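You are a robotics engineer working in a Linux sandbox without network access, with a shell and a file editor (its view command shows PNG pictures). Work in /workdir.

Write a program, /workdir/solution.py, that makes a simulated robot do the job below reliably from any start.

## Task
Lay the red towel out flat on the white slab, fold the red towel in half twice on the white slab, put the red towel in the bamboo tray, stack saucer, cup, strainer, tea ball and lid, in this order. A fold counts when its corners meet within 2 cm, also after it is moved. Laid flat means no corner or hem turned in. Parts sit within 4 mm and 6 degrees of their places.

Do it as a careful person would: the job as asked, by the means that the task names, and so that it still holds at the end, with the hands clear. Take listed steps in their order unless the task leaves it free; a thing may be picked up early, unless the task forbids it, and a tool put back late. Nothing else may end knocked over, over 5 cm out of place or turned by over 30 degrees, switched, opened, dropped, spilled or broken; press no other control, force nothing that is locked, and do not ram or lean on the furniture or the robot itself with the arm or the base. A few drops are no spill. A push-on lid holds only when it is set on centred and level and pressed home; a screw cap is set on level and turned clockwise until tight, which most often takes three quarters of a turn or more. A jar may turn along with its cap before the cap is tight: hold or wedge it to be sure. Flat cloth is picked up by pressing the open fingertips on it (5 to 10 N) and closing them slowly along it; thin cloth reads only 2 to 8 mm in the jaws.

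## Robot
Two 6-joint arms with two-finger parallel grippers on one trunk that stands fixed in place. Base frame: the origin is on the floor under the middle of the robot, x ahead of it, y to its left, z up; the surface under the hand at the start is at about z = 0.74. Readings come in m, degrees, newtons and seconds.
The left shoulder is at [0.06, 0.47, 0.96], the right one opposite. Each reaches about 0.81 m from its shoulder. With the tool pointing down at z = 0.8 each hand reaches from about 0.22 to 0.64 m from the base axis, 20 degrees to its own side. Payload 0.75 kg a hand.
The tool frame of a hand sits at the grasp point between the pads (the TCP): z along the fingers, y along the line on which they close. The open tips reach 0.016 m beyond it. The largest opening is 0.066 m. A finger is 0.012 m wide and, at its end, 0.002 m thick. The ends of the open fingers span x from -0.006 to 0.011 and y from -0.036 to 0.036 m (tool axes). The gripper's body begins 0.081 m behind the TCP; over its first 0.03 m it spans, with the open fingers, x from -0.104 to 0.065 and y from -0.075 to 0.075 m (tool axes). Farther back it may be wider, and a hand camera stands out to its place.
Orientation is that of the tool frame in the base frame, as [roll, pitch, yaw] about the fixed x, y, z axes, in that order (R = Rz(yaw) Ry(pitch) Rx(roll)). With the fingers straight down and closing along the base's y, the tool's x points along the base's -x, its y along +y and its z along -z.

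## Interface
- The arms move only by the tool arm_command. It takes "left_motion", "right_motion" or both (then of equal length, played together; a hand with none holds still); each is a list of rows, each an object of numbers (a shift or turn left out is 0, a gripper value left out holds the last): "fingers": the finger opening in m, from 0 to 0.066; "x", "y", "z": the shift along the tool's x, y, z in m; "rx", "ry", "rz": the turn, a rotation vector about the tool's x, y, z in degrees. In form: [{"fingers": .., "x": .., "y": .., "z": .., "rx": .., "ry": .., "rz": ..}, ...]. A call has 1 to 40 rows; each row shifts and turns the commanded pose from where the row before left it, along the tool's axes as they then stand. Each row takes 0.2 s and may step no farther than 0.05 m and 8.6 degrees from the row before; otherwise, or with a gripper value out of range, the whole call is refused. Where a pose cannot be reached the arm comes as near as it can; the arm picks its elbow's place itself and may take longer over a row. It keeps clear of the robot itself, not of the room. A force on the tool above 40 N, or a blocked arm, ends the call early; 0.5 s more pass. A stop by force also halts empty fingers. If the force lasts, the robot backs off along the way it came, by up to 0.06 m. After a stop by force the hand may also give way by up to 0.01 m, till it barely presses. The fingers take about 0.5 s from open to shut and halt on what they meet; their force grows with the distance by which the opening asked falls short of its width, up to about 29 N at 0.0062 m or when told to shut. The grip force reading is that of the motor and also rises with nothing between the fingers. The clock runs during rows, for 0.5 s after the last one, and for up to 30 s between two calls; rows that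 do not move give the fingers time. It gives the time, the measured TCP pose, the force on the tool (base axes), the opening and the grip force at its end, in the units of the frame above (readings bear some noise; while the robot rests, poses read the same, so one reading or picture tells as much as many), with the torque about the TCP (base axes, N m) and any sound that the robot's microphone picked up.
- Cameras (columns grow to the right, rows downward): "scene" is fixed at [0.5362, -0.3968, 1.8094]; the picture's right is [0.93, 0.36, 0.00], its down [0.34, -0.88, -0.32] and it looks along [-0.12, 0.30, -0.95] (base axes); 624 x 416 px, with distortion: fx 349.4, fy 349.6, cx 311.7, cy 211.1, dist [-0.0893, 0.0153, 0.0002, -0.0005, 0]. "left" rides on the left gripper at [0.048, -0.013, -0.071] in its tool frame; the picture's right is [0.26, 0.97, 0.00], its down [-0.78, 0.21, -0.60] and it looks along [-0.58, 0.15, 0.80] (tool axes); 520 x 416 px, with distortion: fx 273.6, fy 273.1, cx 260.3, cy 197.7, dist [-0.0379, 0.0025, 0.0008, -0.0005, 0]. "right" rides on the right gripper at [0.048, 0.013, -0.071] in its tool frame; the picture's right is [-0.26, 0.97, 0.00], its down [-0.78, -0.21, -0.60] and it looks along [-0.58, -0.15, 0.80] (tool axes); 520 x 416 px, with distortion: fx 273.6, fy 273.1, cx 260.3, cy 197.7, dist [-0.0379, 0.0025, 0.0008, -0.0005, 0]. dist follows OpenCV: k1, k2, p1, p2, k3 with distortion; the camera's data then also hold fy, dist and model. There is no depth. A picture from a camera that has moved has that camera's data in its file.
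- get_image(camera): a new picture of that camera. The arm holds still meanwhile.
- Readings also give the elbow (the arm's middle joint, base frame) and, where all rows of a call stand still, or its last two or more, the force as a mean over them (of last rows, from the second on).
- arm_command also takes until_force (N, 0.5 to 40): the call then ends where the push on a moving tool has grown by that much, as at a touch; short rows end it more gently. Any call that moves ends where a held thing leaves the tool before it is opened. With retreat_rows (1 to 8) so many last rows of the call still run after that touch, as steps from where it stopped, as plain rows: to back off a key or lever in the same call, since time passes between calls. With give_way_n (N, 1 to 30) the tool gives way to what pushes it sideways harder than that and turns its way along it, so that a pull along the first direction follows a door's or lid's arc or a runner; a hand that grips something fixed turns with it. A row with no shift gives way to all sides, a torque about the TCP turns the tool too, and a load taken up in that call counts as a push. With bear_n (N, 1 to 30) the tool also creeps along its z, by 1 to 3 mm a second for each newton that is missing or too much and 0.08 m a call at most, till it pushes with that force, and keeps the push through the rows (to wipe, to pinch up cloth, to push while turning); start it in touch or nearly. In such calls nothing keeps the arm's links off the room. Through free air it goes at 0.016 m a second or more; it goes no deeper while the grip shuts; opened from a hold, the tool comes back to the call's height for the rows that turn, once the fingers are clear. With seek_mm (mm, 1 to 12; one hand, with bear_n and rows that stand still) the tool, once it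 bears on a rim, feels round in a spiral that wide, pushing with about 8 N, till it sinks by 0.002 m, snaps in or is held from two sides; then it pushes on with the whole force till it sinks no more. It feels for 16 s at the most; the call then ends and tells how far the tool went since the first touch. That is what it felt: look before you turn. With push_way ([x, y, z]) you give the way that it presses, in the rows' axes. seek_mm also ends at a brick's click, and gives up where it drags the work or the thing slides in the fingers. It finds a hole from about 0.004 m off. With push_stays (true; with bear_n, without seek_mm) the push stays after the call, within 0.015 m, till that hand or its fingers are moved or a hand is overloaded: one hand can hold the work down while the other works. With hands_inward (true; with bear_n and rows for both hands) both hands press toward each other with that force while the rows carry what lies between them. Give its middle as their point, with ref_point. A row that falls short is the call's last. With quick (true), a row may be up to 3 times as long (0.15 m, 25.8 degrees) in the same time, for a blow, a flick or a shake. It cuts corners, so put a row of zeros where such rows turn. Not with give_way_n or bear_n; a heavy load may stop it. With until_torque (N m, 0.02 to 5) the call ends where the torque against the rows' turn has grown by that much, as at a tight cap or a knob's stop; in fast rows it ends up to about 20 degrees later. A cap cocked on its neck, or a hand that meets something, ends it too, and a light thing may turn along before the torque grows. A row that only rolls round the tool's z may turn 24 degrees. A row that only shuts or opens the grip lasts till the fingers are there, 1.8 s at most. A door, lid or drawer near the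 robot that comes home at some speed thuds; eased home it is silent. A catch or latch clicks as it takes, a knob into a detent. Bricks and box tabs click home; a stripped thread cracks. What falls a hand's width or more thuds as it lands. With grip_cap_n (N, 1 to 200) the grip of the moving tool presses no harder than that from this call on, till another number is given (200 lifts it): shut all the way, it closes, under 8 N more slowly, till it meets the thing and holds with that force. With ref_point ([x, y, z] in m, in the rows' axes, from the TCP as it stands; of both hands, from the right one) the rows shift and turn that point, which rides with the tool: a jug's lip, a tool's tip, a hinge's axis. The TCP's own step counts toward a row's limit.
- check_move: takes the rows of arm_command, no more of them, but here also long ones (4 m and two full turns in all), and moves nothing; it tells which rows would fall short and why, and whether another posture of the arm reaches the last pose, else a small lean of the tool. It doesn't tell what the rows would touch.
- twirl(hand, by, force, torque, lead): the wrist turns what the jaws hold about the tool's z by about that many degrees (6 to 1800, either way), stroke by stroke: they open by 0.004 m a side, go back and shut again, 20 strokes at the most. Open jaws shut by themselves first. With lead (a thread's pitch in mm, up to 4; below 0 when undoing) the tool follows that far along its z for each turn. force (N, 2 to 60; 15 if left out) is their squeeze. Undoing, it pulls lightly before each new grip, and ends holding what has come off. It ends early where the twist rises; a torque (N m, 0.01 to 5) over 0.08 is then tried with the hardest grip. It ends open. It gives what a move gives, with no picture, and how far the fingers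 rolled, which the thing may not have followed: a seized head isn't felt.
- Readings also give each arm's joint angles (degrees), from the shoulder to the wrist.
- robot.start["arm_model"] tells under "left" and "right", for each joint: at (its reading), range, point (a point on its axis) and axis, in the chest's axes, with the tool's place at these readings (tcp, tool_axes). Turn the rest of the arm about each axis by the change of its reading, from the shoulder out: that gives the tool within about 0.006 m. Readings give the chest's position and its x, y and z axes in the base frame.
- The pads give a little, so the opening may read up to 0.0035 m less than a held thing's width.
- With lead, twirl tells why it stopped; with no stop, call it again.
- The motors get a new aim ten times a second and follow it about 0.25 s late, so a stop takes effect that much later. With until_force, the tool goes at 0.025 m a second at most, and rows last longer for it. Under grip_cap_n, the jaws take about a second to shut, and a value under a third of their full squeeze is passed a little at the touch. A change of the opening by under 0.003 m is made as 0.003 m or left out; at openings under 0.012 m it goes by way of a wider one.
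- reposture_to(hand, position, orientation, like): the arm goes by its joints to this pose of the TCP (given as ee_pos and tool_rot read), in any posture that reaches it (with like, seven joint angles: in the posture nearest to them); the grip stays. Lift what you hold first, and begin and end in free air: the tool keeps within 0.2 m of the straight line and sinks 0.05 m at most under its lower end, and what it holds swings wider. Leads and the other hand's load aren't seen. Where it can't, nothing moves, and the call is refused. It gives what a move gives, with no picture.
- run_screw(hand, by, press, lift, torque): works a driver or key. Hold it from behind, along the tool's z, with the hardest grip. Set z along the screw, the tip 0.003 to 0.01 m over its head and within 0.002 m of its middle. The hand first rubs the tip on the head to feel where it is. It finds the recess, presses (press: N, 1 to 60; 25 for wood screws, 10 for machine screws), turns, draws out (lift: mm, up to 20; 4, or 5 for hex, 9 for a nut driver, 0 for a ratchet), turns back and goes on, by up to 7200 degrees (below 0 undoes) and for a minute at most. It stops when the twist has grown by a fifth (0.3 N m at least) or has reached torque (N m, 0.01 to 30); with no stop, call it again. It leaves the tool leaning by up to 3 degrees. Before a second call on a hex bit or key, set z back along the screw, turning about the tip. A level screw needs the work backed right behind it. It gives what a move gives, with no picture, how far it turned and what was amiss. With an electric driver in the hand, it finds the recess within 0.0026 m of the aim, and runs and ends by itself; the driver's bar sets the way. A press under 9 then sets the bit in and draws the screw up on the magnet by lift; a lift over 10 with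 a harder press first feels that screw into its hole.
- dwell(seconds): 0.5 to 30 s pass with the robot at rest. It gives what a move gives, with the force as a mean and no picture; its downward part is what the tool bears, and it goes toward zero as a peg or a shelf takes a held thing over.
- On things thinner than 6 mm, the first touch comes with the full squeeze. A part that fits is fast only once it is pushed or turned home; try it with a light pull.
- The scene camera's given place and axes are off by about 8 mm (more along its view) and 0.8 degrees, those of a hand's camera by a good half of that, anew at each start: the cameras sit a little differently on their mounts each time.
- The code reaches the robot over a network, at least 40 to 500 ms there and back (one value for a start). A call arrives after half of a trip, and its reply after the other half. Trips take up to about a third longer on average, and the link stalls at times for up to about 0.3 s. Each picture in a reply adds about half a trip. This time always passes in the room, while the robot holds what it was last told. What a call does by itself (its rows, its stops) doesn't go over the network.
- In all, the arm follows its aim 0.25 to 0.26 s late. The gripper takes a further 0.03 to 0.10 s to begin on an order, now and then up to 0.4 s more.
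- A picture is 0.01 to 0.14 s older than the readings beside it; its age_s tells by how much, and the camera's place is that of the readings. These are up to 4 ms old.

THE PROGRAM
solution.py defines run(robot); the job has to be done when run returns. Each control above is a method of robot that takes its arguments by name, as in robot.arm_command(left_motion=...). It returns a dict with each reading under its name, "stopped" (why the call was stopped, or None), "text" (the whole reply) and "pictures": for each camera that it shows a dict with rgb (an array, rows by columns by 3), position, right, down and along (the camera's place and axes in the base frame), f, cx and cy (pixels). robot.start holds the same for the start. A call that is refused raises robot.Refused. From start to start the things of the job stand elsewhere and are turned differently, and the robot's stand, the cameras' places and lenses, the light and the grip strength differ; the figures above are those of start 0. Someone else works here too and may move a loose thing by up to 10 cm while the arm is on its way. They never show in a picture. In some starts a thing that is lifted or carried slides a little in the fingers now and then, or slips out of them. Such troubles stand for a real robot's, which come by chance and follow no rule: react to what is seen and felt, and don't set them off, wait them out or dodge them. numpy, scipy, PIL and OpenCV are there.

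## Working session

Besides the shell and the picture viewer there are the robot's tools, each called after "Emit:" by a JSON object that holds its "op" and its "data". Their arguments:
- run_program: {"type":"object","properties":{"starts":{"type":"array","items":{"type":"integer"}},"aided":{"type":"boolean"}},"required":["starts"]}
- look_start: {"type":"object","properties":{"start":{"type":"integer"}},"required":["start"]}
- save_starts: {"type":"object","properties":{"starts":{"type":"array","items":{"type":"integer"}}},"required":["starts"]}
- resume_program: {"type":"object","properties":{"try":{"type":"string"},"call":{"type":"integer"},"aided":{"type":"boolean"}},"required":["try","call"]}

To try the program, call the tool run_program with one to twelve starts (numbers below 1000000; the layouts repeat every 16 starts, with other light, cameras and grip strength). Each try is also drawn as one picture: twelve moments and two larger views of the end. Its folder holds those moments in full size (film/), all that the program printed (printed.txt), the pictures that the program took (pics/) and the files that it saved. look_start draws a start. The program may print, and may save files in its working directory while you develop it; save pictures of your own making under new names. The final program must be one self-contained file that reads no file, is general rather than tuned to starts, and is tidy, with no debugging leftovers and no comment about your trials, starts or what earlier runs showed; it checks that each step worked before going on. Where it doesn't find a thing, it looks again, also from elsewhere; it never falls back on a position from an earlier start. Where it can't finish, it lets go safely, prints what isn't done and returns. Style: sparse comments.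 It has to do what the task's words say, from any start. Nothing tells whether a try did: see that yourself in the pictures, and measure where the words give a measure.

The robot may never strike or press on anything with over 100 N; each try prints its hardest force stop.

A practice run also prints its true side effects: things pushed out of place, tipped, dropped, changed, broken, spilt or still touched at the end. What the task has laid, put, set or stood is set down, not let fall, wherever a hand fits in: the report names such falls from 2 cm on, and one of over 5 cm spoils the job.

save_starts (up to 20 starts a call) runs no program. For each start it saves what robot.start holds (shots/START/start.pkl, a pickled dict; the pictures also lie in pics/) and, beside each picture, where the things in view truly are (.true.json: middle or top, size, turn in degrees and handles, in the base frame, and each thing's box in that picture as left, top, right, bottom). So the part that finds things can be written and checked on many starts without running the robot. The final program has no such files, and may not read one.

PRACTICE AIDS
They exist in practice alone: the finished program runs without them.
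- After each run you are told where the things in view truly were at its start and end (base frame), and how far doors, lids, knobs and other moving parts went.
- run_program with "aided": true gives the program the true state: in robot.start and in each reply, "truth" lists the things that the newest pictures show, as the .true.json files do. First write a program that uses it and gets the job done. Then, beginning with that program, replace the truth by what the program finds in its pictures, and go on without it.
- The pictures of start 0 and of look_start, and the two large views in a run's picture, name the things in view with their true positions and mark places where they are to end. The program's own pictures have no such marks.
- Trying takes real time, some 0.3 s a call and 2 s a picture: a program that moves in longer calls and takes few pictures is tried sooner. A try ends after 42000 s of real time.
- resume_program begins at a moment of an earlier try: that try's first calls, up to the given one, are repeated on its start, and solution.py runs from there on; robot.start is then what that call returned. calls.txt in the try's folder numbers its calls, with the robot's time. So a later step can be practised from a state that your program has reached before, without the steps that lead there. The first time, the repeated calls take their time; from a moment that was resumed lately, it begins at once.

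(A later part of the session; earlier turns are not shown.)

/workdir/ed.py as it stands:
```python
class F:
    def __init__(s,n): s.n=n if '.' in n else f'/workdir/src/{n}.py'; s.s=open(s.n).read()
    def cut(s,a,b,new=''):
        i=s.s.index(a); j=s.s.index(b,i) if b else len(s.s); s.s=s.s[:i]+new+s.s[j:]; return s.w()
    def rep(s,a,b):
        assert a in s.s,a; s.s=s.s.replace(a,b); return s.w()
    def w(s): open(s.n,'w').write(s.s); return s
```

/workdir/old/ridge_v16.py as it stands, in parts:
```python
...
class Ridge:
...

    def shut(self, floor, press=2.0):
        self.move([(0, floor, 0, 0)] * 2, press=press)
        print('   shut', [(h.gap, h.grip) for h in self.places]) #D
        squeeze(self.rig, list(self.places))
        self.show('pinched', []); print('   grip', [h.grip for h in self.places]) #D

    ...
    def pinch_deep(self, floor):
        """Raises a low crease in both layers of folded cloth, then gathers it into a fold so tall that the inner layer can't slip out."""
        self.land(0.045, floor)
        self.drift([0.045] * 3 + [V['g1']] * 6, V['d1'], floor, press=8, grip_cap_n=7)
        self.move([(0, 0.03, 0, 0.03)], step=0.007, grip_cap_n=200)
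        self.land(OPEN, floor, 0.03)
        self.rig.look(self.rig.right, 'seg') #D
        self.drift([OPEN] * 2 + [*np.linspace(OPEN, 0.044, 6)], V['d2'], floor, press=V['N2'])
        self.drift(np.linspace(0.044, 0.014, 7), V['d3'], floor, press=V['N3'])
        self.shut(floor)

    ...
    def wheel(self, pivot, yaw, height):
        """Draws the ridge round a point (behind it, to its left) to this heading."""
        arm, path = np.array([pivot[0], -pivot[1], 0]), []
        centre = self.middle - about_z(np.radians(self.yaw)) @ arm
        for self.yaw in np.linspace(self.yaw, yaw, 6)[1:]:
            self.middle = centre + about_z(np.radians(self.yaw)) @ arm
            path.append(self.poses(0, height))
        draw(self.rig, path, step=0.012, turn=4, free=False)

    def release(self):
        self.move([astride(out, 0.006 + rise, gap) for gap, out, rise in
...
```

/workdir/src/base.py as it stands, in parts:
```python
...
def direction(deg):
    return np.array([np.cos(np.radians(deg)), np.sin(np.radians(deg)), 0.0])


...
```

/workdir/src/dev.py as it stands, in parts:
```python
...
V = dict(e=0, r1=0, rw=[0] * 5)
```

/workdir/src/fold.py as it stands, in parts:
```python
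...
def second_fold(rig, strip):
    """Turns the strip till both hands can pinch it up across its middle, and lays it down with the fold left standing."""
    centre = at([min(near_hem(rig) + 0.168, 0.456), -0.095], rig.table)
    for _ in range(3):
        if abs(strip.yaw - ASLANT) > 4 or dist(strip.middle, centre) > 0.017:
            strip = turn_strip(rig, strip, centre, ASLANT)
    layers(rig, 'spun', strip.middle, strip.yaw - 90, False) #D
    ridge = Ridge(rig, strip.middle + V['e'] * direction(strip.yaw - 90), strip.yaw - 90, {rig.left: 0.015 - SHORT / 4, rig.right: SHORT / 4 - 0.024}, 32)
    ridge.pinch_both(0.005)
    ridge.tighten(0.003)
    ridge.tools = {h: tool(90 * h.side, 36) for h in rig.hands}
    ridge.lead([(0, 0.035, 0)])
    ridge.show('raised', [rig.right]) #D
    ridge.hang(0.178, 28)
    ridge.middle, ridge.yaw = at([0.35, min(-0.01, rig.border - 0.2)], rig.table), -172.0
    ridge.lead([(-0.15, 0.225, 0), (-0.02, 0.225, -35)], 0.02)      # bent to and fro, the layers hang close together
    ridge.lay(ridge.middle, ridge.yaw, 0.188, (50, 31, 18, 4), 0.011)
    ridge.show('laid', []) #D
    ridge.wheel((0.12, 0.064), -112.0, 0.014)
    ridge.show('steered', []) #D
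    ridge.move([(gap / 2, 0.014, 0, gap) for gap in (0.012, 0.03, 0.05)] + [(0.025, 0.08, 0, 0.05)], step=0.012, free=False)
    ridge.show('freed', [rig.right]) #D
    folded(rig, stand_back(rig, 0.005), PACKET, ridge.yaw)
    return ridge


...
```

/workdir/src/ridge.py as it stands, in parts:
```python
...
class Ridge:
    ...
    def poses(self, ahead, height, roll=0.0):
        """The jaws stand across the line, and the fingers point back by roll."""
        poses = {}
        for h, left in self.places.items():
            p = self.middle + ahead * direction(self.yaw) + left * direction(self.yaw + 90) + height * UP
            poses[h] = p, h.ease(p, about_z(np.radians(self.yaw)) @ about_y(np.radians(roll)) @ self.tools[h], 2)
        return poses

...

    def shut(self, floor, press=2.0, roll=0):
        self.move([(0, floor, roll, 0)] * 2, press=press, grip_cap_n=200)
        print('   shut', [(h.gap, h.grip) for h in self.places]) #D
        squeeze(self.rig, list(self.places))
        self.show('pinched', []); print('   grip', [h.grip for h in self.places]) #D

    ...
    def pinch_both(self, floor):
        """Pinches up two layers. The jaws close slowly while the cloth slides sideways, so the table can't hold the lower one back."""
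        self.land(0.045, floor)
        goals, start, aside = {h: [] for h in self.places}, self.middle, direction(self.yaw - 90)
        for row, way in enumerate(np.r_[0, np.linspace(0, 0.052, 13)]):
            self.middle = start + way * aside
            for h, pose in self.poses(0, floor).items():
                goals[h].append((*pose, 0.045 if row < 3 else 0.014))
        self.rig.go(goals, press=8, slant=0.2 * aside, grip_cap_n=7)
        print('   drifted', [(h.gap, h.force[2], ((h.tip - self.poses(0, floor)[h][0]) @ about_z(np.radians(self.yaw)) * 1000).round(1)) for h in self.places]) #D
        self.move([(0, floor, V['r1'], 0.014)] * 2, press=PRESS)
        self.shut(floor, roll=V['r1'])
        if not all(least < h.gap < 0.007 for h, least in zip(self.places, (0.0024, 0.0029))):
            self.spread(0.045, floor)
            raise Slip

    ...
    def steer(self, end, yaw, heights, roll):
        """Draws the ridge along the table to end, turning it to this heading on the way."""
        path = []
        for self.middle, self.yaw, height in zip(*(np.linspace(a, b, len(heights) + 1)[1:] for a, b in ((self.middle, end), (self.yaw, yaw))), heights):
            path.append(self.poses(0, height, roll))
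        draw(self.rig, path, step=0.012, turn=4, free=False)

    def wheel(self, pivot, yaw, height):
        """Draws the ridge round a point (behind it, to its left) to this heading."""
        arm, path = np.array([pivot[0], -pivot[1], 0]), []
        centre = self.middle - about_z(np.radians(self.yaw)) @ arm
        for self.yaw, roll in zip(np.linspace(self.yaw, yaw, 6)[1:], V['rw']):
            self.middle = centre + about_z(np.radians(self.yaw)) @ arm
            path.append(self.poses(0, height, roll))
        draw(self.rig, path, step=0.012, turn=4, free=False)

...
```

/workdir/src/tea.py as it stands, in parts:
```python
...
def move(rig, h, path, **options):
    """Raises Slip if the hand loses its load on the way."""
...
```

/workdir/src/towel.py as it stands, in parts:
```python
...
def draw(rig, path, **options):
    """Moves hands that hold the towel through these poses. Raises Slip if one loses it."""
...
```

Emit:
{"op": "resume_program", "data": {"try": "178_start110", "call": 232, "aided": true}}

```text
start 110: the program ran to its end; ended at 412 s after 21 calls; force stops 0; side effects: towel tray was pushed out of place; picture: runs/179_start110/film.png
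truly, at the start (base frame, m): red towel middle [0.556, 0.089, 0.761], its own corners [[0.548, 0.211, 0.742], [0.506, 0.069, 0.741], [0.584, -0.026, 0.741], [0.62, 0.194, 0.741]], 25% lying open; white slab top [0.448, -0.02, 0.74], turned -90.0 degrees; towel tray top [0.449, -0.399, 0.746], turned -77.0 degrees; green saucer middle [0.31, 0.285, 0.757], turned -88.0 degrees; green tea cup middle [0.424, 0.307, 0.783], turned -13.0 degrees; tea strainer middle [0.705, 0.229, 0.761], turned 41.0 degrees; pressed tea ball middle [0.515, 0.273, 0.762], turned -89.0 degrees; green cup lid middle [0.534, 0.367, 0.766], turned 127.0 degrees; tea board middle [0.401, 0.316, 0.747], turned -88.0 degrees
truly, at the end (base frame, m): red towel middle [0.412, -0.06, 0.743], its own corners [[0.6, -0.009, 0.747], [0.301, -0.217, 0.744], [0.296, -0.222, 0.743], [0.601, -0.014, 0.741]], 50% lying open; white slab top [0.448, -0.02, 0.74], turned -90.0 degrees; towel tray top [0.364, -0.511, 0.746], turned 176.0 degrees; green saucer middle [0.31, 0.285, 0.757], turned -88.0 degrees; green tea cup middle [0.424, 0.307, 0.783], turned -13.0 degrees; tea strainer middle [0.705, 0.229, 0.761], turned 41.0 degrees; pressed tea ball middle [0.515, 0.273, 0.762], turned -89.0 degrees; green cup lid middle [0.534, 0.367, 0.766], turned 127.0 degrees; tea board middle [0.401, 0.316, 0.747], turned -88.0 degrees; bamboo tray middle [0.364, -0.511, 0.751], turned 176.0 degrees
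```

```bash
cd /workdir && cut -c1-220 runs/179_start110/mine.txt
```

```text
VARIANT dict(e=0.003)
  [job #0 t=374] [[657, -19, 7], [360, -273, 4], [355, -278, 3], [658, -23, 1]] open 0.52 top 0.749
   sheet 1.068 yaw -50 [101. 108.  99. 110.] [ 2. -3. -2. -5.] [3. 4. 7. 4.] [-4. -9.] 140
  [turn_strip #1 t=390] [[638, -18, 7], [338, -269, 4], [333, -274, 3], [640, -23, 1]] open 0.52 top 0.749
   sheet 1.060 yaw -51 [108. 102.  85.  97.] [ 0. -4. -4. -4.] [5. 5. 3. 5.] [-3. -9.] 138
spun t=390 pairs 391 397 cross 8 7 all 398 [[-198, 63, 7], [193, 66, 4], [200, 67, 3], [-196, 68, 1]]
   down left [-0.8 -0.2  0.4] tilt 32
   down right [-3.3  1.5  5.5] tilt 32
   drifted [(0.0129, np.float64(11.3), array([-0.8, -4.3, -0.1])), (0.0129, np.float64(9.8), array([3.8, 0. , 0.4]))]
   shut [(0.0049, 3.2), (0.0023, 23.1)]
pinched t=408 pairs 352 358 cross 8 7 all 359 [[-172, 81, 7], [179, 54, 4], [186, 54, 3], [-170, 86, 1]] hands [-3, -54, 6] [1, 47, 11] 0.0034 0.0023
   grip [22.5, 23.1]
FAILED Slip() ['second_fold 1702', 'pinch_both 1108'] 412.3
```

```bash
cd /workdir && python3 - <<'E'
from ed import F
r=F('ridge')
r.rep("(0, floor, V['r1'], 0.014)","(0, floor, 0, 0.014)"); r.rep("self.shut(floor, roll=V['r1'])","self.shut(floor)")
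r.rep("def shut(self, floor, press=2.0, roll=0):\n        self.move([(0, floor, roll, 0)]","def shut(self, floor, press=2.0):\n        self.move([(0, floor, 0, 0)]")
r.rep("for self.yaw, roll in zip(np.linspace(self.yaw, yaw, 6)[1:], V['rw']):","for self.yaw in np.linspace(self.yaw, yaw, 6)[1:]:"); r.rep("path.append(self.poses(0, height, roll))\n        draw(self.rig, path, step=0.012, turn=4, free=False)\n\n    def release","path.append(self.poses(0, height))\n        draw(self.rig, path, step=0.012, turn=4, free=False)\n\n    def release")
F('fold').rep("strip.middle + V['e'] * direction(strip.yaw - 90)","strip.middle")
E
grep -n "V\[" src/{ridge,fold}.py; cat src/tea.py; grep -h "^TEA" runs/1[67]*/mine.txt | cut -c1-120
```

```text
# ---------------------------------------------------------------- stacking the tea things

OVERVIEWS = [(0.25, 0.3, 0), (0.42, 0.24, 0), (0.4, 0.42, -30), (0.27, 0.16, 0), (0.5, 0.36, 0), (0.28, 0.44, 0)]
STAND = (0.185, 0.095)      # front of the robot's platform, and its top over the table


def hide(view, points):
    pixels = view.pixels(points)
    pixels = pixels[pixels[:, 0] > -1e3]
    if len(pixels) > 2:
        cv2.fillConvexPoly(view.clear, cv2.convexHull(pixels.round().astype(np.int32)), 0)


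def look_past(rig, h):
    """A view with the fingers masked as they stand, and with them what they hold, which is measured anew."""
    view = rig.look(h)
    tip, R = h.pose
    ends = np.array([[(x, y, z) for x in xs for y in (-0.001, thick)] for xs, thick, z in (((-0.007, 0.007), 0.003, 0.001), ((-0.028, 0.024), 0.034, -0.07))])
    view.clear[:] = 1
    for side in (-1, 1):
        hide(view, tip + (np.linspace(*ends, 15).reshape(-1, 3) + [0, h.gap / 2, 0]) * [1, side, 1] @ R.T)
    if h.load:
        part, foot, axis = h.load[0], tip + R @ h.load[1], R @ h.load[2]
        if part is not BALL:
            fits = [fit_rings([view], part, foot, axis, *doubt) for doubt in ((0.004, 0.0015, 0.2), (0.01, 0.004, 8.0))]
            fit = fits[int(np.nan_to_num(fits[1][2]) > np.nan_to_num(fits[0][2]) + 0.15)]
            if np.linalg.norm(fit[0] - foot) > 0.0025 or fit is fits[1] or not fit[2] > 0.55: print('   in hand', ((fit[0] - foot) * 1000).round(1), np.degrees(fit[1] - axis).round(1), np.round([f[2] for f in fits], 2), h.gap, off_truth(rig, part, *fit[:2])) #D
            if fit[2] > 0.5:
                foot, axis = fit[:2]
                h.load = (part, R.T @ (foot - tip), R.T @ axis)
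        hide(view, np.concatenate([foot + z * axis + (part.radius + 0.001) * ROUND @ upright(axis).T for z in (0, part.rings[0, 1])]))
    return view


def room(rig, h, tip, R, gap, but):
    """Least distance from the hand in this pose to the tea things, the table and the robot's platform."""
    centres, radii = h.balls(tip, R, gap)
    gaps = [np.hypot(np.maximum(centres[:, 0] - STAND[0], 0), np.maximum(centres[:, 2] - rig.table - STAND[1], 0)) - radii,
            (centres[:, 2] - radii - rig.table - BOARD_TOP)[radii > 0.012]]
    for part in PARTS:
        if part.foot is not None and part not in but:
            aside = np.linalg.norm(centres[:, :2] - part.foot[:2], axis=1) - part.radius
            gaps.append(np.hypot(np.maximum(aside, 0), np.maximum(centres[:, 2] - part.foot[2] - part.height, 0)) - radii)
    return float(np.concatenate(gaps).min())


def under(part):
    return [part] + (under(part.base) if part.base else [])


def seat_of(part):
    return at(part.base.foot, SAUCER.foot[2] + sum(p.seat for p in under(part)))


def gripping(part, foot, axis, yaw, tilt):
    R = upright(axis) @ tool(yaw, tilt)
    return foot + part.grip[1] * axis + part.grip[2] * R[:, 2], R


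def opening(part):
    return min(OPEN, part.grip[0] + 0.02)


def plan_grip(rig, h, part):
    """Yaw and tilt of the grip, and the yaw at the stack, that leave the most room and are nearest to upright."""
    def best_yaw(foot, axis, tilt, but):
        ways = []
        for off in range(-90, 91, 15):
            tip, R = gripping(part, foot, axis, h.bearing(foot) + off, tilt)
            poses = [tip, tip + 0.03 * UP + 0.02 * R[:, 0], tip + 0.06 * UP]
            if all(h.reaches(p, R, 1.5) for p in poses):
                free = min(room(rig, h, p, R, opening(part), but) for p in poses)
                ways.append((min(free, 0.012) + min(free, 0.002) * 4 - 4e-5 * abs(off), h.bearing(foot) + off))
        return max(ways, default=(-1, 0))

    plans = []
    for tilt in range(-9, 50, 3):
        (a, yaw), (b, yaw_there) = best_yaw(part.foot, part.axis, tilt, under(part) if stacked(part, 0.03) else [part]), best_yaw(seat_of(part), UP, tilt, under(part))
        plans.append((a + b - 2e-4 * abs(tilt), yaw, tilt, yaw_there))
    if max(plans)[0] < 0:
        raise Trouble(f'the {part.name} cannot be gripped where it is')
    return max(plans)[1:]


def stacked(part, within):
    return part.base is not None and part.base.foot is not None and dist(part.foot, part.base.foot) < within


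def seated(part, within):
    return stacked(part, within) and part.axis[2] > np.cos(np.radians(5)) and abs(part.foot[2] - seat_of(part)[2]) < 0.0035


def has(h, part):
    return -0.0055 < h.gap - part.grip[0] < 0.0025


def move(rig, h, path, **options):
    """Raises Slip if the hand loses its load on the way."""
    for _ in range(2):
        played = rig.go({h: path}, **options)
        if h.load and not has(h, h.load[0]):
            raise Slip
        if played or not h.load:
            break
        path = path[-2:]


def travel(rig, h, tip, R):
    """Up, across over the tea things, and down. A load stays as low as it can."""
    now, R_now = h.goal
    gap, floor, clearance = (None, 0.015, np.linalg.norm(h.load[1]) + 0.02) if h.load else (OPEN, 0.08, 0.03)
    passed = [p for p in PARTS if p.foot is not None and min(dist(p.foot, q) for q in np.linspace(now, tip, 20)) < p.radius + 0.065]
    height = max([p.foot[2] + p.height for p in passed] + [rig.table + floor]) + clearance
    if dist(now, tip) < 0.04 and np.linalg.norm(turn_between(R_now, R)) < 0.3:
        move(rig, h, [(tip, R, gap)], step=0.02, rest=1)
    else:
        move(rig, h, [(at(now, max(now[2], height)), None, gap), (at(tip, max(tip[2], height)), R), (tip, R)], step=0.025, rest=1)


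def likeliest(rig, views, part, centre, half, in_turn=True):
    """The part's foot: on the table or the board, clear of the others, or in its seat if that is ready."""
    taken = [(p.foot, p.radius) for p in PARTS if p.foot is not None and p is not part]
    found = [spot(views, part, centre, (rig.table, rig.table + BOARD_TOP), taken, half)]
    if in_turn and part.base:
        foot, score = spot(views, part, seat_of(part), [seat_of(part)[2]], (), 0.07)
        found += [(foot, score)] * (foot is not None and dist(foot, seat_of(part)) < 0.025)
    if in_turn: print('   spot', part.name, found) #D
    return max(found, key=lambda f: f[1])[0]


def search(rig, h, parts, views=3):
    """Finds these parts in pictures from above."""
    seen = []
    for x, y, yaw in OVERVIEWS[:views]:
        travel(rig, h, np.array([x, y, rig.table + 0.3]), tool(yaw))
        seen.append(look_past(rig, h))
    for part in parts:
        part.foot, part.axis = None, UP
    for part in sorted(parts, key=[SAUCER, CUP, LID, STRAINER, BALL].index):
        part.foot = likeliest(rig, seen, part, (0.5, 0.3), 0.34, len(parts) == 1)


def inspect(rig, h, part, R=None):
    """A close look at the part where it was last seen. Gives the view if it is there, and updates its pose."""
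    for again in range(2):
        inside = part is BALL and stacked(part, 0.02)
        top = part.foot + (STRAINER.height if inside else part.height) * UP
        R = h.lean(top + 0.05 * UP) if R is None else R
        if h.load:
            tip = top + R @ [0.025, 0.08, -0.12]
        else:
            tip = top + R @ ([0.03, 0, -0.12] if part is SAUCER else [0, 0, -0.085] if inside else [0.012, 0, -0.07])
        travel(rig, h, at(tip, max(tip[2], rig.table + 0.18 * bool(h.load))), R)
        view = look_past(rig, h)
        if inside:
            part.foot = ball_in(view, seat_of(part))
            if part.foot is not None: print('   ball', ((part.foot - seat_of(part)) * 1000).round(1), off_truth(rig, part, part.foot, UP)) #D
            return None if part.foot is None else view
        levels = [seat_of(part)[2]] if stacked(part, 0.012) else sorted([rig.table, rig.table + BOARD_TOP], key=lambda z: abs(z - part.foot[2]))
        if part is BALL:
            levels = [rig.table + BOARD_TOP * on_board(view, part.foot)]
        foot, axis, support = measure([view], part, part.foot, levels[:1] if h.load and not again else levels)
        if not support > 0.75 or stacked(part, 0.02): print('   see', part.name, foot, 'tilt %.0f support %.2f' % (np.degrees(np.arccos(axis[2])), support), off_truth(rig, part, foot, axis)) #D
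        if support > 0.58:
            if not (h.load and dist(foot, part.foot) < 0.003):
                part.foot, part.axis = foot, axis
            return view
        guess = likeliest(rig, [view], part, part.foot, 0.15)
        if guess is None or dist(guess, part.foot) < 0.005:
            return None
        part.foot, part.axis = guess, UP


def locate(rig, h, part, R=None):
    for views in (0, 3, 6):
        if views:
            search(rig, h, [part], views)
        view = part.foot is not None and inspect(rig, h, part, R)
        if view:
            return view
    raise Trouble(f'the {part.name} was not found')


def pick(rig, h, part):
    """Grips and lifts the part, and gives the yaw for the hand at the stack; None if it has to be tried again."""
    yaw, tilt, yaw_there = plan_grip(rig, h, part)
    tip, R = gripping(part, part.foot, part.axis, yaw, tilt)
    wide = part.grip[0] > 0.05
    back = 0.02 * wide * unit(R[:, 0] - R[:, 0] @ part.axis * part.axis)
    travel(rig, h, tip + back + (part.height - part.grip[1] + part.grip[2] + 0.02) * part.axis, R)
    foot, _, support = fit_rings([look_past(rig, h)], part, part.foot, part.axis, 0.006, 0.0004, 0.4)
    if not support > 0.5:
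        print('   above', ((foot - part.foot) * 1000).round(1), round(support, 2)) #D
        return None
    tip = gripping(part, foot, part.axis, yaw, tilt)[0]
    rig.go({h: [(None, None, opening(part)), (tip + back, R)]}, step=0.008)
    if wide:
        rig.settle([h], 0.001, 4, 0.002)
        rig.go({h: (tip, R)}, step=0.006)
    rig.settle([h], 0.0015, 5, 0.001 if part is BALL else 0.002)
    rig.settle([h], 0.0022, 8, 0.0016 if part is BALL else 0.0025)
    e = h.tip - tip #D
    rig.fingers([h], 0, grip_cap_n=part.grip[3])
    print('   at grip', (e * 1000).round(1), 'tilt', tilt, 'gap', h.gap, rig.last[h.name + '_grip_force']) #D
    if not has(h, part):
        rig.fingers([h], opening(part))
        rig.go({h: (h.goal[0] + 0.05 * UP,)}, step=0.012)
        return None
    tip, R = h.pose
    pad = R.T @ (foot + part.grip[1] * part.axis - tip) * [1, 0, 1]
    h.load = (part, pad - part.grip[1] * R.T @ part.axis, R.T @ part.axis)
    part.home = foot
    move(rig, h, [(h.goal[0] + 0.03 * UP,)], step=0.01)
    part.foot = None
    return yaw_there


def holding(h, target, yaw):
    """The pose that holds the load level with its foot at target."""
    level = upright(h.goal[1] @ h.load[2]).T @ h.goal[1]
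    R = about_z(np.radians(yaw + 90 - heading(level[:, 1]))) @ level
    return target - R @ h.load[1], R


def place(rig, h, yaw, bias):
    """Lets the held part go just over its seat."""
    part = h.load[0]
    base, mouth = part.base, part.base.height - part.seat

    def over(height):
        return holding(h, seat_of(part) + bias + height * UP, yaw)

    for k in range(4):
        known = base.foot
        from_afar = k or part is not CUP and dist(h.tip, known) > 0.015
        if from_afar:
            locate(rig, h, base, over(0)[1])
        if dist(base.foot, known) > 0.003:
            print('   base moved', ((base.foot - known) * 1000).round(1)) #D
            yaw = yaw + h.bearing(base.foot) - h.bearing(known)
            for p in under(base)[1:]:
                p.foot = p.foot + at(base.foot - known, 0)
        travel(rig, h, *over(mouth + 0.012))
        foot, _, support = fit_rings([look_past(rig, h)], SAUCER, SAUCER.foot, UP, 0.004, 0.0004, 0.4)
        print('   low', ((foot - SAUCER.foot) * 1000).round(1), round(support, 2)) #D
        if support > 0.6 and dist(foot, SAUCER.foot) < 0.0025 or from_afar and not support < 0.15:
            break
        move(rig, h, [(h.goal[0] + 0.04 * UP,)])
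    move(rig, h, [over(mouth + 0.004)], step=0.006)
    rig.settle([h], 0.001, 5, 0.002)
    tip, R = over(0.004 if part is LID else 0.003)
    rim = seat_of(part)[2] + mouth
    tip[2] = {BALL: rim - 0.0125 + 0.012 * abs(R[2, 0]), STRAINER: rim + 0.002 + 0.006 * abs(R[2, 0])}.get(part, tip[2])
    move(rig, h, [(tip, R)], step=0.006)
    rig.settle([h], 0.0008 if part is CUP else 0.0012, 8, 0.002)
    rig.settle([h], 0.002, 6, 0.003)
    print('   down', ((h.tip - over(0)[0]) * 1000).round(1), h.force) #D
    rig.look(h, 'down') #D
    rig.fingers([h], min(OPEN, part.grip[0] + (0.0025 if part is BALL else 0.012)))
    if part is BALL:
        rig.fingers([h], 0.02)
    h.load, part.foot, part.axis = None, seat_of(part), UP
    rig.go({h: (tip + 0.04 * UP,)}, step=0.008)


def set_down(rig, h, spot):
    part = h.load[0]
    travel(rig, h, *holding(h, spot + 0.02 * UP, h.bearing(spot)))
    move(rig, h, [holding(h, spot + 0.001 * UP, h.bearing(spot))], step=0.006)
    rig.settle([h], 0.003, 4, 0.001)
    rig.fingers([h], min(part.grip[0] + 0.014, OPEN))
    h.load, part.foot = None, spot
    rig.go({h: (h.goal[0] + 0.04 * UP,)}, step=0.01)


def stack(rig):
    h = rig.left
    if not CUP.placed:
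        search(rig, h, PARTS)
        locate(rig, h, SAUCER)
    vacant = []
    for part in [p for p in PARTS[1:] if not p.placed]:
        print(part.name, rig.last['clock']) #D
        inward = at(SAUCER.foot - part.base.foot, 0)
        bias = unit(inward) * min(np.linalg.norm(inward), 0.001) * (part is STRAINER)
        for k in range(8):
            view = locate(rig, h, part)
            if part is CUP and stacked(CUP, 0.02):
                foot, _, support = fit_rings([view], SAUCER, SAUCER.foot, UP, 0.005, 0.0004, 0.4)
                SAUCER.foot = foot if support > 0.5 else SAUCER.foot
                print('   cup off', ((CUP.foot - SAUCER.foot) * 1000).round(1), round(support, 2)) #D
                bias = bias - 0.7 * at(CUP.foot - SAUCER.foot, 0) * seated(CUP, 0.004)
            if seated(part, {CUP: 0.0016 if k < 3 else 0.0033, BALL: 0.012}.get(part, 0.004)):
                part.placed = True
                break
            vacant += [part.foot] * (part in (CUP, STRAINER))
            try:
                yaw = pick(rig, h, part)
                spots = [p for p in vacant if all(q.foot is None or dist(p, q.foot) > q.radius + 0.04 for q in PARTS)]
                if yaw is not None and part is BALL and spots:
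                    vacant = []     # set down once, the ball rocks onto its flat side and later lands without a leap
                    set_down(rig, h, min(spots, key=lambda p: dist(p, h.shoulder)))
                    rig.look(h, 'rest0') #D
                    rig.robot.dwell(seconds=20)
                elif yaw is not None:
                    place(rig, h, yaw, bias)
            except Slip:
                print('   SLIP', h.gap, h.tip) #D
                h.load, part.foot, part.axis = None, seat_of(part) if dist(h.tip, seat_of(part)) < 0.02 else None, UP
        else:
            raise Trouble(f'the {part.name} is not in its place')
TEA [('2.2', '31'), ('1.4', '14'), ('1.4', '-7'), ('1.0', '31')] 1286.7
TEA [('0.0', '31'), ('2.0', '14'), ('1.0', '-7'), ('1.0', '31')] 1264.0
TEA [('1.4', '31'), ('1.0', '14'), ('3.6', '-7'), ('0.0', '31')] 1224.2
TEA [('1.4', '31'), ('1.0', '14'), ('1.0', '-8'), ('1.0', '31')] 1196.7
TEA [('0.0', '31'), ('1.0', '14'), ('3.2', '-7'), ('1.0', '31')] 1345.1
TEA [('2.2', '31'), ('2.0', '14'), ('1.0', '-8'), ('0.0', '31')] 1364.2
TEA [('0.0', '31'), ('1.0', '14'), ('1465.5', '-791'), ('301.5', '-36')] 1419.7
TEA [('1.0', '31'), ('1.0', '14'), ('8.1', '-7'), ('0.0', '31')] 1176.2
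TEA [('1.0', '31'), ('1.0', '14'), ('0.0', '-7'), ('0.0', '31')] 983.4
TEA [('0.0', '31'), ('1.0', '14'), ('0.0', '-7'), ('1.0', '31')] 1458.0
TEA [('0.0', '31'), ('1.4', '14'), ('1.0', '-7'), ('0.0', '31')] 956.5
TEA [('1.0', '31'), ('1.0', '14'), ('3.2', '-7'), ('0.0', '31')] 1534.0
TEA [('2.0', '31'), ('2.2', '14'), ('3.2', '-7'), ('1.0', '31')] 1216.1
TEA [('1.0', '31'), ('1.0', '14'), ('1.0', '-8'), ('1.0', '31')] 1032.0
TEA [('2.2', '31'), ('0.0', '14'), ('1.0', '-7'), ('1.4', '31')] 1193.8
TEA [('0.0', '31'), ('1.0', '14'), ('2.0', '-8'), ('0.0', '31')] 817.8
TEA [('1.0', '31'), ('1.0', '14'), ('2.2', '-7'), ('1.0', '31')] 1160.1
TEA [('1.0', '31'), ('1.4', '14'), ('4.5', '-7'), ('1.0', '31')] 764.0
TEA [('1.4', '31'), ('2.2', '14'), ('1.0', '-7'), ('1.0', '31')] 1139.0
TEA [('2.2', '31'), ('1.4', '14'), ('4.5', '-8'), ('0.0', '31')] 606.6
TEA [('1.0', '31'), ('2.0', '14'), ('1.4', '-7'), ('0.0', '31')] 902.7
TEA [('1.0', '31'), ('1.4', '14'), ('0.0', '-7'), ('0.0', '31')] 1176.3
TEA [('0.0', '31'), ('1.4', '14'), ('4.1', '-8'), ('0.0', '31')] 690.1
TEA [('2.0', '31'), ('2.2', '14'), ('6.1', '-7'), ('1.0', '31')] 1171.2
TEA [('1.0', '31'), ('1.4', '14'), ('1.0', '-7'), ('1.0', '31')] 814.9
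TEA [('2.2', '31'), ('2.0', '14'), ('4.1', '-7'), ('0.0', '31')] 799.5
TEA [('1.0', '31'), ('1.0', '14'), ('1.4', '-7'), ('1.0', '31')] 964.9
TEA [('1.0', '31'), ('1.0', '14'), ('3.0', '-7'), ('1.0', '31')] 812.4
TEA [('3.2', '31'), ('0.0', '14'), ('1.0', '-7'), ('1.0', '31')] 942.5
TEA [('1.4', '31'), ('1.0', '14'), ('0.0', '-8'), ('1.0', '31')] 1445.0
TEA [('1.0', '31'), ('2.0', '14'), ('1.0', '-7'), ('0.0', '31')] 1054.3
TEA [('1.0', '31'), ('1.0', '14'), ('1.0', '-8'), ('0.0', '31')] 816.6
TEA [('1.0', '31'), ('2.0', '14'), ('4.0', '-7'), ('1.0', '31')] 891.5
TEA [('1.0', '31'), ('1.0', '14'), ('1.0', '-7'), ('1.0', '31')] 1010.6
TEA [('1.0', '31'), ('1.4', '14'), ('1.0', '-7'), ('0.0', '31')] 867.9
TEA [('9153.8', '-60772'), ('8904.3', '60796'), ('77.0', '-9'), ('160.3', '-9')] 842.1
TEA [('1.4', '31'), ('0.0', '14'), ('2.2', '-7'), ('0.0', '31')] 752.2
TEA [('1.4', '31'), ('1.4', '14'), ('3.2', '-7'), ('1.0', '31')] 887.1
TEA [('3.2', '31'), ('2.2', '14'), ('3.2', '-7'), ('0.0', '31')] 867.3
TEA [('2.0', '31'), ('1.4', '14'), ('1.0', '-7'), ('1.0', '31')] 707.0
TEA [('1.4', '31'), ('1.0', '14'), ('2.2', '-7'), ('0.0', '31')] 1237.7
TEA [('1.0', '31'), ('1.4', '14'), ('1.0', '-8'), ('1.0', '31')] 613.3
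TEA [('2.0', '31'), ('2.2', '14'), ('3.6', '-7'), ('1.0', '31')] 977.3
TEA [('0.0', '31'), ('1.4', '14'), ('1.4', '-7'), ('1.0', '31')] 701.8
TEA [('1.4', '31'), ('2.0', '14'), ('1.0', '-7'), ('1.0', '31')] 1214.9
TEA [('1.0', '31'), ('1.0', '14'), ('1.0', '-7'), ('0.0', '31')] 1285.7
TEA [('2.0', '31'), ('0.0', '14'), ('1.0', '-7'), ('1.0', '31')] 2177.8
TEA [('1.4', '31'), ('1.0', '14'), ('0.0', '-8'), ('1.0', '31')] 962.1
TEA [('1.0', '31'), ('2.2', '14'), ('2.2', '-7'), ('1.0', '31')] 1835.0
TEA [('1.4', '31'), ('1.0', '14'), ('0.0', '-7'), ('1.0', '31')] 1065.1
TEA [('2.0', '31'), ('1.0', '14'), ('2.2', '-6'), ('0.0', '31')] 1966.4
TEA [('0.0', '31'), ('1.0', '14'), ('5.0', '-7'), ('0.0', '31')] 2042.0
TEA [('2.2', '31'), ('0.0', '14'), ('1.0', '-8'), ('1.0', '31')] 1910.8
```

```bash
cd /workdir && cat src/parts.py | sed -n 1,60p; grep -n "def ball_in" -A32 src/parts.py; for f in runs/1[67]*/mine.txt; do if grep -q "^TEA" $f; then echo -n "${f:5:13} "; awk '/^tea ball/{p=1} /^lid/{p=0} p' $f | grep "at grip\|  ball\|  down" | tr -s ' ' | cut -c1-50 | tr '\n' ';'; grep "^TEA" $f | awk -F"'" '{print " => " $10}'; fi; done | tail -32
```

```text
# ---------------------------------------------------------------- seeing the tea things

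BOARD_TOP = 0.01
ROUND = np.array([direction(a) for a in range(0, 360, 6)])


class Part:
    """A round thing. Its rings are (radius, height over the foot, thickness, side on which green lies: 1 inside, -1 outside, 0 any).

    grip is (width, height, how far the fingertips go past it, force); seat is the foot's height over that of the part it stands in."""

    def __init__(self, name, radius, height, rings, grip=None, base=None, seat=0.0):
        self.name, self.radius, self.height, self.rings = name, radius, height, np.array(rings)
        self.grip, self.base, self.seat = grip, base, seat
        self.foot, self.home, self.axis, self.placed = None, None, UP, False


def tea_set():
    saucer = Part('saucer', 0.051, 0.0145, [(0.0504, 0.0145, 0.003, 1), (0.0272, 0.012, 0, 0)])
    cup = Part('cup', 0.031, 0.066, [(0.0273, 0.066, 0, -1), (0.031, 0.066, 0, 0)], (0.062, 0.06, 0.012, 22), saucer, 0.005)
    strainer = Part('strainer', 0.0314, 0.043, [(0.0314, 0.043, 0.002, 0), (0.0231, 0.043, 0, 0)], (0.0628, 0.042, 0.006, 12), cup, 0.0255)
    ball = Part('tea ball', 0.013, 0.026, [(0.0123, 0.0113, 0, 0)], (0.026, 0.0113, 0.004, 6), strainer, 0.002)
    lid = Part('lid', 0.032, 0.033, [(0.0322, 0.01, 0.003, 0), (0.0083, 0.031, 0, 0)], (0.017, 0.024, 0.007, 22), strainer, 0.036)
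    return saucer, cup, strainer, ball, lid


PARTS = SAUCER, CUP, STRAINER, BALL, LID = tea_set()


def greenness(rgb):
    r, g, b = np.moveaxis(rgb, -1, 0)
    return (g - np.maximum(r, b)) / (g + 0.1)


def likeness(top, part):
    """How much the surroundings of each point look like this part from above, and how much of them is seen."""
    def mean(image, inner, outer):
        r = np.hypot(*np.mgrid[-32:33, -32:33]) * top.step
        kernel = ((r >= inner) & (r <= outer)).astype(np.float32)
        total, area = (cv2.filter2D((m * top.seen).astype(np.float32), -1, kernel / kernel.sum(), borderType=cv2.BORDER_CONSTANT) for m in (image, 1))
        return np.maximum(total, 0) / np.maximum(area, 0.2)

    rgb = cv2.GaussianBlur(top.rgb, (0, 0), 0.6)
    green, light = np.clip(greenness(rgb) / 0.1, 0, 1), rgb.max(2)
    grey = np.clip((0.25 - np.ptp(rgb, axis=2) / (light + 0.05)) / 0.1, 0, 1)
    slopes = [cv2.Sobel(np.log(rgb + 0.1), -1, *k) for k in ((1, 0), (0, 1))]
    edge = np.clip(np.sqrt(np.sum(np.square(slopes), (0, 3))) / 1.2, 0, 1)
    r = part.radius
    if part is CUP:
        score = mean(green, 0.027, 0.031) * mean((1 - green) * np.clip(light / 0.4, 0, 1), 0, 0.024)
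    elif part is STRAINER:
        score = mean(grey, 0, r - 0.002) * mean(edge, r - 0.002, r + 0.002) * (1 - 0.8 * mean(edge, r + 0.007, r + 0.012)) * mean(edge, 0.012, 0.025) ** 0.5
    elif part is BALL:
        brown = np.clip(((rgb[..., 0] - rgb[..., 2]) / (light + 0.05) - 0.12) / 0.12, 0, 1) * (1 - green)
        score = mean(brown, 0, r - 0.002) * mean(edge, r - 0.002, r + 0.002) ** 0.5 * (1 - mean(np.clip(light / 0.8, 0, 1), r + 0.003, r + 0.012)) \
            * (1 - 0.7 * mean(brown, r + 0.003, r + 0.012))
    else:
        score = mean(green, 0, r - 0.002) - mean(green, r + 0.003, r + 0.01)
172:def ball_in(view, floor):
173-    """The tea ball's foot on the strainer's floor, or None."""
174-    top = Top(view, floor + BALL.rings[0, 1] * UP, 0.025, 0.0005)
175-    r, _, b = np.moveaxis(cv2.GaussianBlur(top.rgb, (0, 0), 1.5), -1, 0)
176-    brown = (r - b) / (r + 0.05)
177-    if top.value(brown, floor + 0.003 * ROUND).mean() < 0.065:
178-        return None
179-    spots = floor + np.concatenate([k * ROUND for k in np.arange(0, 0.008, 0.0005)])
180-    inner, outer = (top.value(brown, spots[:, None] + k * ROUND) for k in (0.012, 0.0145))
181-    return spots[np.argmax(np.sqrt(np.maximum(inner - outer, 0)).mean(1))]
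165_start53/m  at grip [-0.1 -0.4 1.5] tilt 0 gap 0.0249 7.5; at grip [0.3 0.2 0.2] tilt 0 gap 0.0252 6.8; down [ 0.1 -1. 21. ] [ 1.2 -1.7 3.5]; ball [ 1. -1.7 0. ] T[ 0.3 -0.7 -0.5] t25; => 0.0
165_start54/m  at grip [ 0.1 -0.3 -0.9] tilt 0 gap 0.025 5.6; at grip [ 0.2 0. -0.4] tilt 0 gap 0.0252 6.3; down [ 0.4 -0.7 21.9] [ 1.1 -0.9 0.2]; ball [ 0.7 -1.3 0. ] T[ 0.1 0.3 -0.1] t25; => 4.1
165_start55/m  at grip [-0.5 0.5 1. ] tilt 15 gap 0.025 5.9; at grip [ 0.8 -0.7 0. ] tilt 15 gap 0.025 5.5; down [ 0.9 0.5 20.3] [18. -4.2 1.7]; ball [-1.3 -0.7 0. ] T[ 1.7 -2.1 -0.3] t34; => 6.1
166_start56/m  at grip [ 0.9 -0. -0.3] tilt 15 gap 0.0247 6.8; at grip [-1.5 0.1 0.5] tilt 0 gap 0.0248 7.6; down [ 0.3 1.1 20.5] [ 8.6 -4.9 -4.5]; ball [0.5 0.1 0. ] T[ 0.7 -0. 0.3] t25; => 1.0
166_start57/m  at grip [-0.9 -0.6 -0.3] tilt 0 gap 0.0248 7.9; at grip [ 1.2 -0.2 -0.2] tilt 0 gap 0.0252 4.5; down [ 0.6 -0.4 19.8] [ 0.4 -0.9 3.5]; ball [ 1.5 -2.6 0. ] T[ 0. -0.6 0.5] t25; => 4.1
166_start58/m  at grip [ 0.2 1.3 -0.1] tilt 0 gap 0.0251 5.5; at grip [-0.5 0.4 -0.1] tilt 0 gap 0.0251 6.6; down [ 0.5 -0.1 23.1] [0.7 0. 3.1]; ball [ 0.5 -1.4 0. ] T[-0.5 0.4 0.3] t25; => 1.4
166_start59/m  at grip [1.2 1.2 0.4] tilt 0 gap 0.0245 8.4; at grip [ 0.8 -1.2 0.8] tilt 0 gap 0.0252 4.4; down [-0.5 -0.3 21.4] [1.5 0.3 3.7]; ball [ 2.4 -0.8 0. ] T[1. 0.4 0.9] t25; => 3.0
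166_start60/m  at grip [ 0.3 -0.6 -0.8] tilt 0 gap 0.0249 6.7; at grip [-0.4 -0.1 0.1] tilt 0 gap 0.0253 5.6; down [-0.7 0.5 21.4] [1.2 0. 3.4]; ball [0.2 0.4 0. ] T[0.3 0.8 0.1] t25; => 1.0
166_start61/m  at grip [-0.3 -0.4 -0.2] tilt 0 gap 0.025 6.5; at grip [-0. 0.7 -0.6] tilt 0 gap 0.025 5.8; down [ 0.5 -0.5 22.2] [ 6.5 -4.3 -2.6]; ball [ 1.3 -1.5 0. ] T[ 0.6 -1.5 -0.9] t25; => 0.0
166_start62/m  at grip [-0.5 1.1 -0. ] tilt 0 gap 0.0246 4.8; at grip [ 1. 0. -0.3] tilt 0 gap 0.0254 5.8; down [ 0.8 -0.7 22.9] [ 1.6 -0.5 3.7]; ball [ 0.9 -1.2 0. ] T[-0.4 -0.3 0.2] t25; => 1.0
166_start63/m  at grip [-1. 0.1 -0.9] tilt 0 gap 0.0248 4.5; at grip [ 0.1 -0.4 -0.2] tilt 0 gap 0.0246 5.0; down [-0.4 -0.4 22.5] [ 0.7 -0.7 3.9]; ball [-0.1 1. 0. ] T[ 0.4 -0.9 -1. ] t25; => 1.0
166_start64/m  at grip [ 0.4 -0.2 0.8] tilt 0 gap 0.0252 4.5; at grip [-1.3 0.2 0.6] tilt 0 gap 0.0252 6.8; down [ 0.3 1. 19.9] [ 4. -3. -4.6]; ball [-3.5 0.4 0. ] T[-1.4 0.5 -0.5] t25; => 4.0
166_start65/m  at grip [ 0.3 -0.1 -0.2] tilt 0 gap 0.0248 5.5; at grip [-1.4 0.1 0.7] tilt 0 gap 0.0245 6.8; down [-0.6 -0.1 21.5] [ 0.8 -1. 2.9]; ball [1. 0.1 0. ] T[-0.1 0.1 2.8] t25; => 1.0
166_start66/m  at grip [0.8 1.1 0.5] tilt 0 gap 0.0248 7.5; at grip [ 0.2 0.4 -0.1] tilt 0 gap 0.0252 6.5; down [ 0.1 -0.8 21.6] [ 1.9 -0.5 3.5]; ball [ 0.3 -1.5 0. ] T[-0.1 -0.9 0.4] t25; => 1.0
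166_start71/m  => 77.0
172_start69/m  at grip [ 0.2 -0.1 0.1] tilt 0 gap 0.0252 4.3; at grip [-0.1 -0. 0.1] tilt 0 gap 0.0248 5.5; down [ 0.5 -1. 22.4] [ 0.5 -0.3 3.3]; ball [1.2 1.6 0. ] T[ 0.4 0. -0.7] t25; => 2.2
172_start75/m  at grip [-0.5 0.5 -0.9] tilt 0 gap 0.0247 8.2; at grip [ 0.2 0.3 -0.9] tilt 0 gap 0.0247 6.7; down [ 0.3 0.8 22.9] [ 0.1 -0.4 2.9]; ball [0.4 3.5 0. ] T[1.8 0.8 0.6] t25; => 3.2
172_start76/m  at grip [-0.5 0.6 -0.9] tilt 0 gap 0.0248 7.2; at grip [1.5 0. 0.5] tilt 0 gap 0.0252 8.8; down [ 0.3 0. 19.9] [ 1.7 -0.6 5.2]; ball [2.2 1.2 0. ] T[-0.2 0.9 0.1] t25; => 3.2
173_start80/m  at grip [ 1.2 -0.5 -0. ] tilt 0 gap 0.0248 6.1; at grip [-0.4 -0.5 -0.7] tilt 0 gap 0.0252 6.7; down [-0.2 0.2 22.8] [ 0.6 -0.1 -4.1]; ball [1. 0.1 0. ] T[ 0.1 -0.7 -0.9] t25; => 1.0
173_start81/m  at grip [-0.1 -0.4 0.2] tilt 0 gap 0.025 8.2; at grip [-0.7 -1. 0.4] tilt 0 gap 0.0243 8.3; down [ 0.5 0.7 21. ] [ 3.1 -0.1 3.3]; ball [1.3 0.7 0. ] T[-0.4 0.3 4.5] t32; => 2.2
173_start82/m  at grip [-0.6 0.5 0.8] tilt 0 gap 0.025 6.0; at grip [-0.2 0.3 -0.3] tilt 0 gap 0.0247 5.7; down [ 0.6 0.5 20.9] [ 1.5 -0.8 3.1]; ball [ 1. -0.3 0. ] T[ 0.4 -0.4 1.5] t32; => 1.0
173_start83/m  at grip [0.7 0.3 0.8] tilt 0 gap 0.0251 5.6; at grip [-0.8 0.8 -0.8] tilt 0 gap 0.0246 5.2; down [-1. 0.4 20.4] [-0.6 -0.3 3. ]; ball [-0.5 2.4 0. ] T[0.8 0.5 0.4] t25; => 3.6
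173_start87/m  at grip [ 0.4 0.6 -0.6] tilt 18 gap 0.0249 6.9; at grip [ 0.5 0.4 -0.3] tilt 18 gap 0.0253 4.4; down [-0.4 -0. 23.5] [-13.6 3. 1.8]; ball [4. 0. 0.] T[ 3.1 0.1 -0.2] t25; => 1.4
173_start90/m  at grip [-1.3 -0.6 0.5] tilt 0 gap 0.0251 4.8; at grip [-0.2 -0.3 -0.4] tilt 0 gap 0.0251 5.9; down [-1. -0.3 21.4] [ 0.5 -0.8 4.5]; ball [-0.5 -0.2 0. ] T[-0.1 -0.8 0. ] t25; => 1.0
174_start100/  at grip [ 0.4 0.5 -0.5] tilt 0 gap 0.0248 7.7; at grip [-0.5 0.4 0.2] tilt 0 gap 0.0252 6.2; down [ 0.3 0.5 21. ] [ 1. -0.1 2.8]; ball [1. 0.2 0. ] T[-0.4 -0.2 0.5] t25; => 1.0
174_start101/  at grip [ 0.3 1. -0.1] tilt 0 gap 0.0245 6.2; at grip [ 0.4 -0.3 -0.8] tilt 0 gap 0.0252 4.7; down [ 0.4 1. 21.8] [0.4 0. 2.8]; ball [0.7 0.7 0. ] T[ 1.3 -0.4 -0.9] t25; => 1.0
174_start102/  at grip [-0.5 -0.1 0.2] tilt 0 gap 0.0251 4.2; at grip [0.7 0.6 0.1] tilt 0 gap 0.0251 8.4; down [ 0.2 0.5 20.8] [ 1.2 -0.9 -4.7]; ball [ 0. -0.5 0. ] T[-0.8 -0.1 -0.7] t25; => 0.0
174_start92/m  at grip [-0.9 -0.5 0.4] tilt 0 gap 0.0254 4.7; at grip [ 0.2 0.6 -0.1] tilt 0 gap 0.0248 5.2; down [ 0.3 0.9 20.7] [ 1.7 -0.8 3. ]; ball [0. 2.5 0. ] T[0.6 0.4 0.9] t25; => 2.2
174_start93/m  at grip [0.4 0.7 0.1] tilt 0 gap 0.0248 4.4; at grip [-0.6 -0.1 0.2] tilt 0 gap 0.0252 4.0; down [ 0.2 0.1 23.6] [-0.4 -1.6 3.1]; ball [0. 0. 0.] T[-1.3 -1.1 -0.2] t25; => 0.0
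174_start95/m  at grip [ 0.3 -1. 0.8] tilt 0 gap 0.0249 6.3; at grip [ 0.4 1.4 -1. ] tilt 0 gap 0.0244 8.8; down [ 0.5 -0.8 23.1] [-6.1 3.7 1.1]; ball [-2.7 1.2 0. ] T[-1.9 -0.1 -0.9] t132; => 2.2
174_start96/m  at grip [ 0.5 -0.4 -0.3] tilt 0 gap 0.0248 5.9; at grip [-0.6 -1.2 -0.2] tilt 0 gap 0.0252 6.3; down [-0.7 0.1 20.5] [-1.5 2. 1.6]; ball [3.8 5.3 0. ] T[ 0.5 0.1 -0.3] t137; => 5.0
174_start99/m  at grip [-1.3 -0.6 0.6] tilt 0 gap 0.025 6.1; at grip [-0.5 -1.3 -0.4] tilt 0 gap 0.0254 3.4; down [-0.2 0.6 21.5] [-2.7 0.9 1.4]; ball [1. 0. 0.] T[-0.2 -0.6 0.5] t25; => 1.0
```

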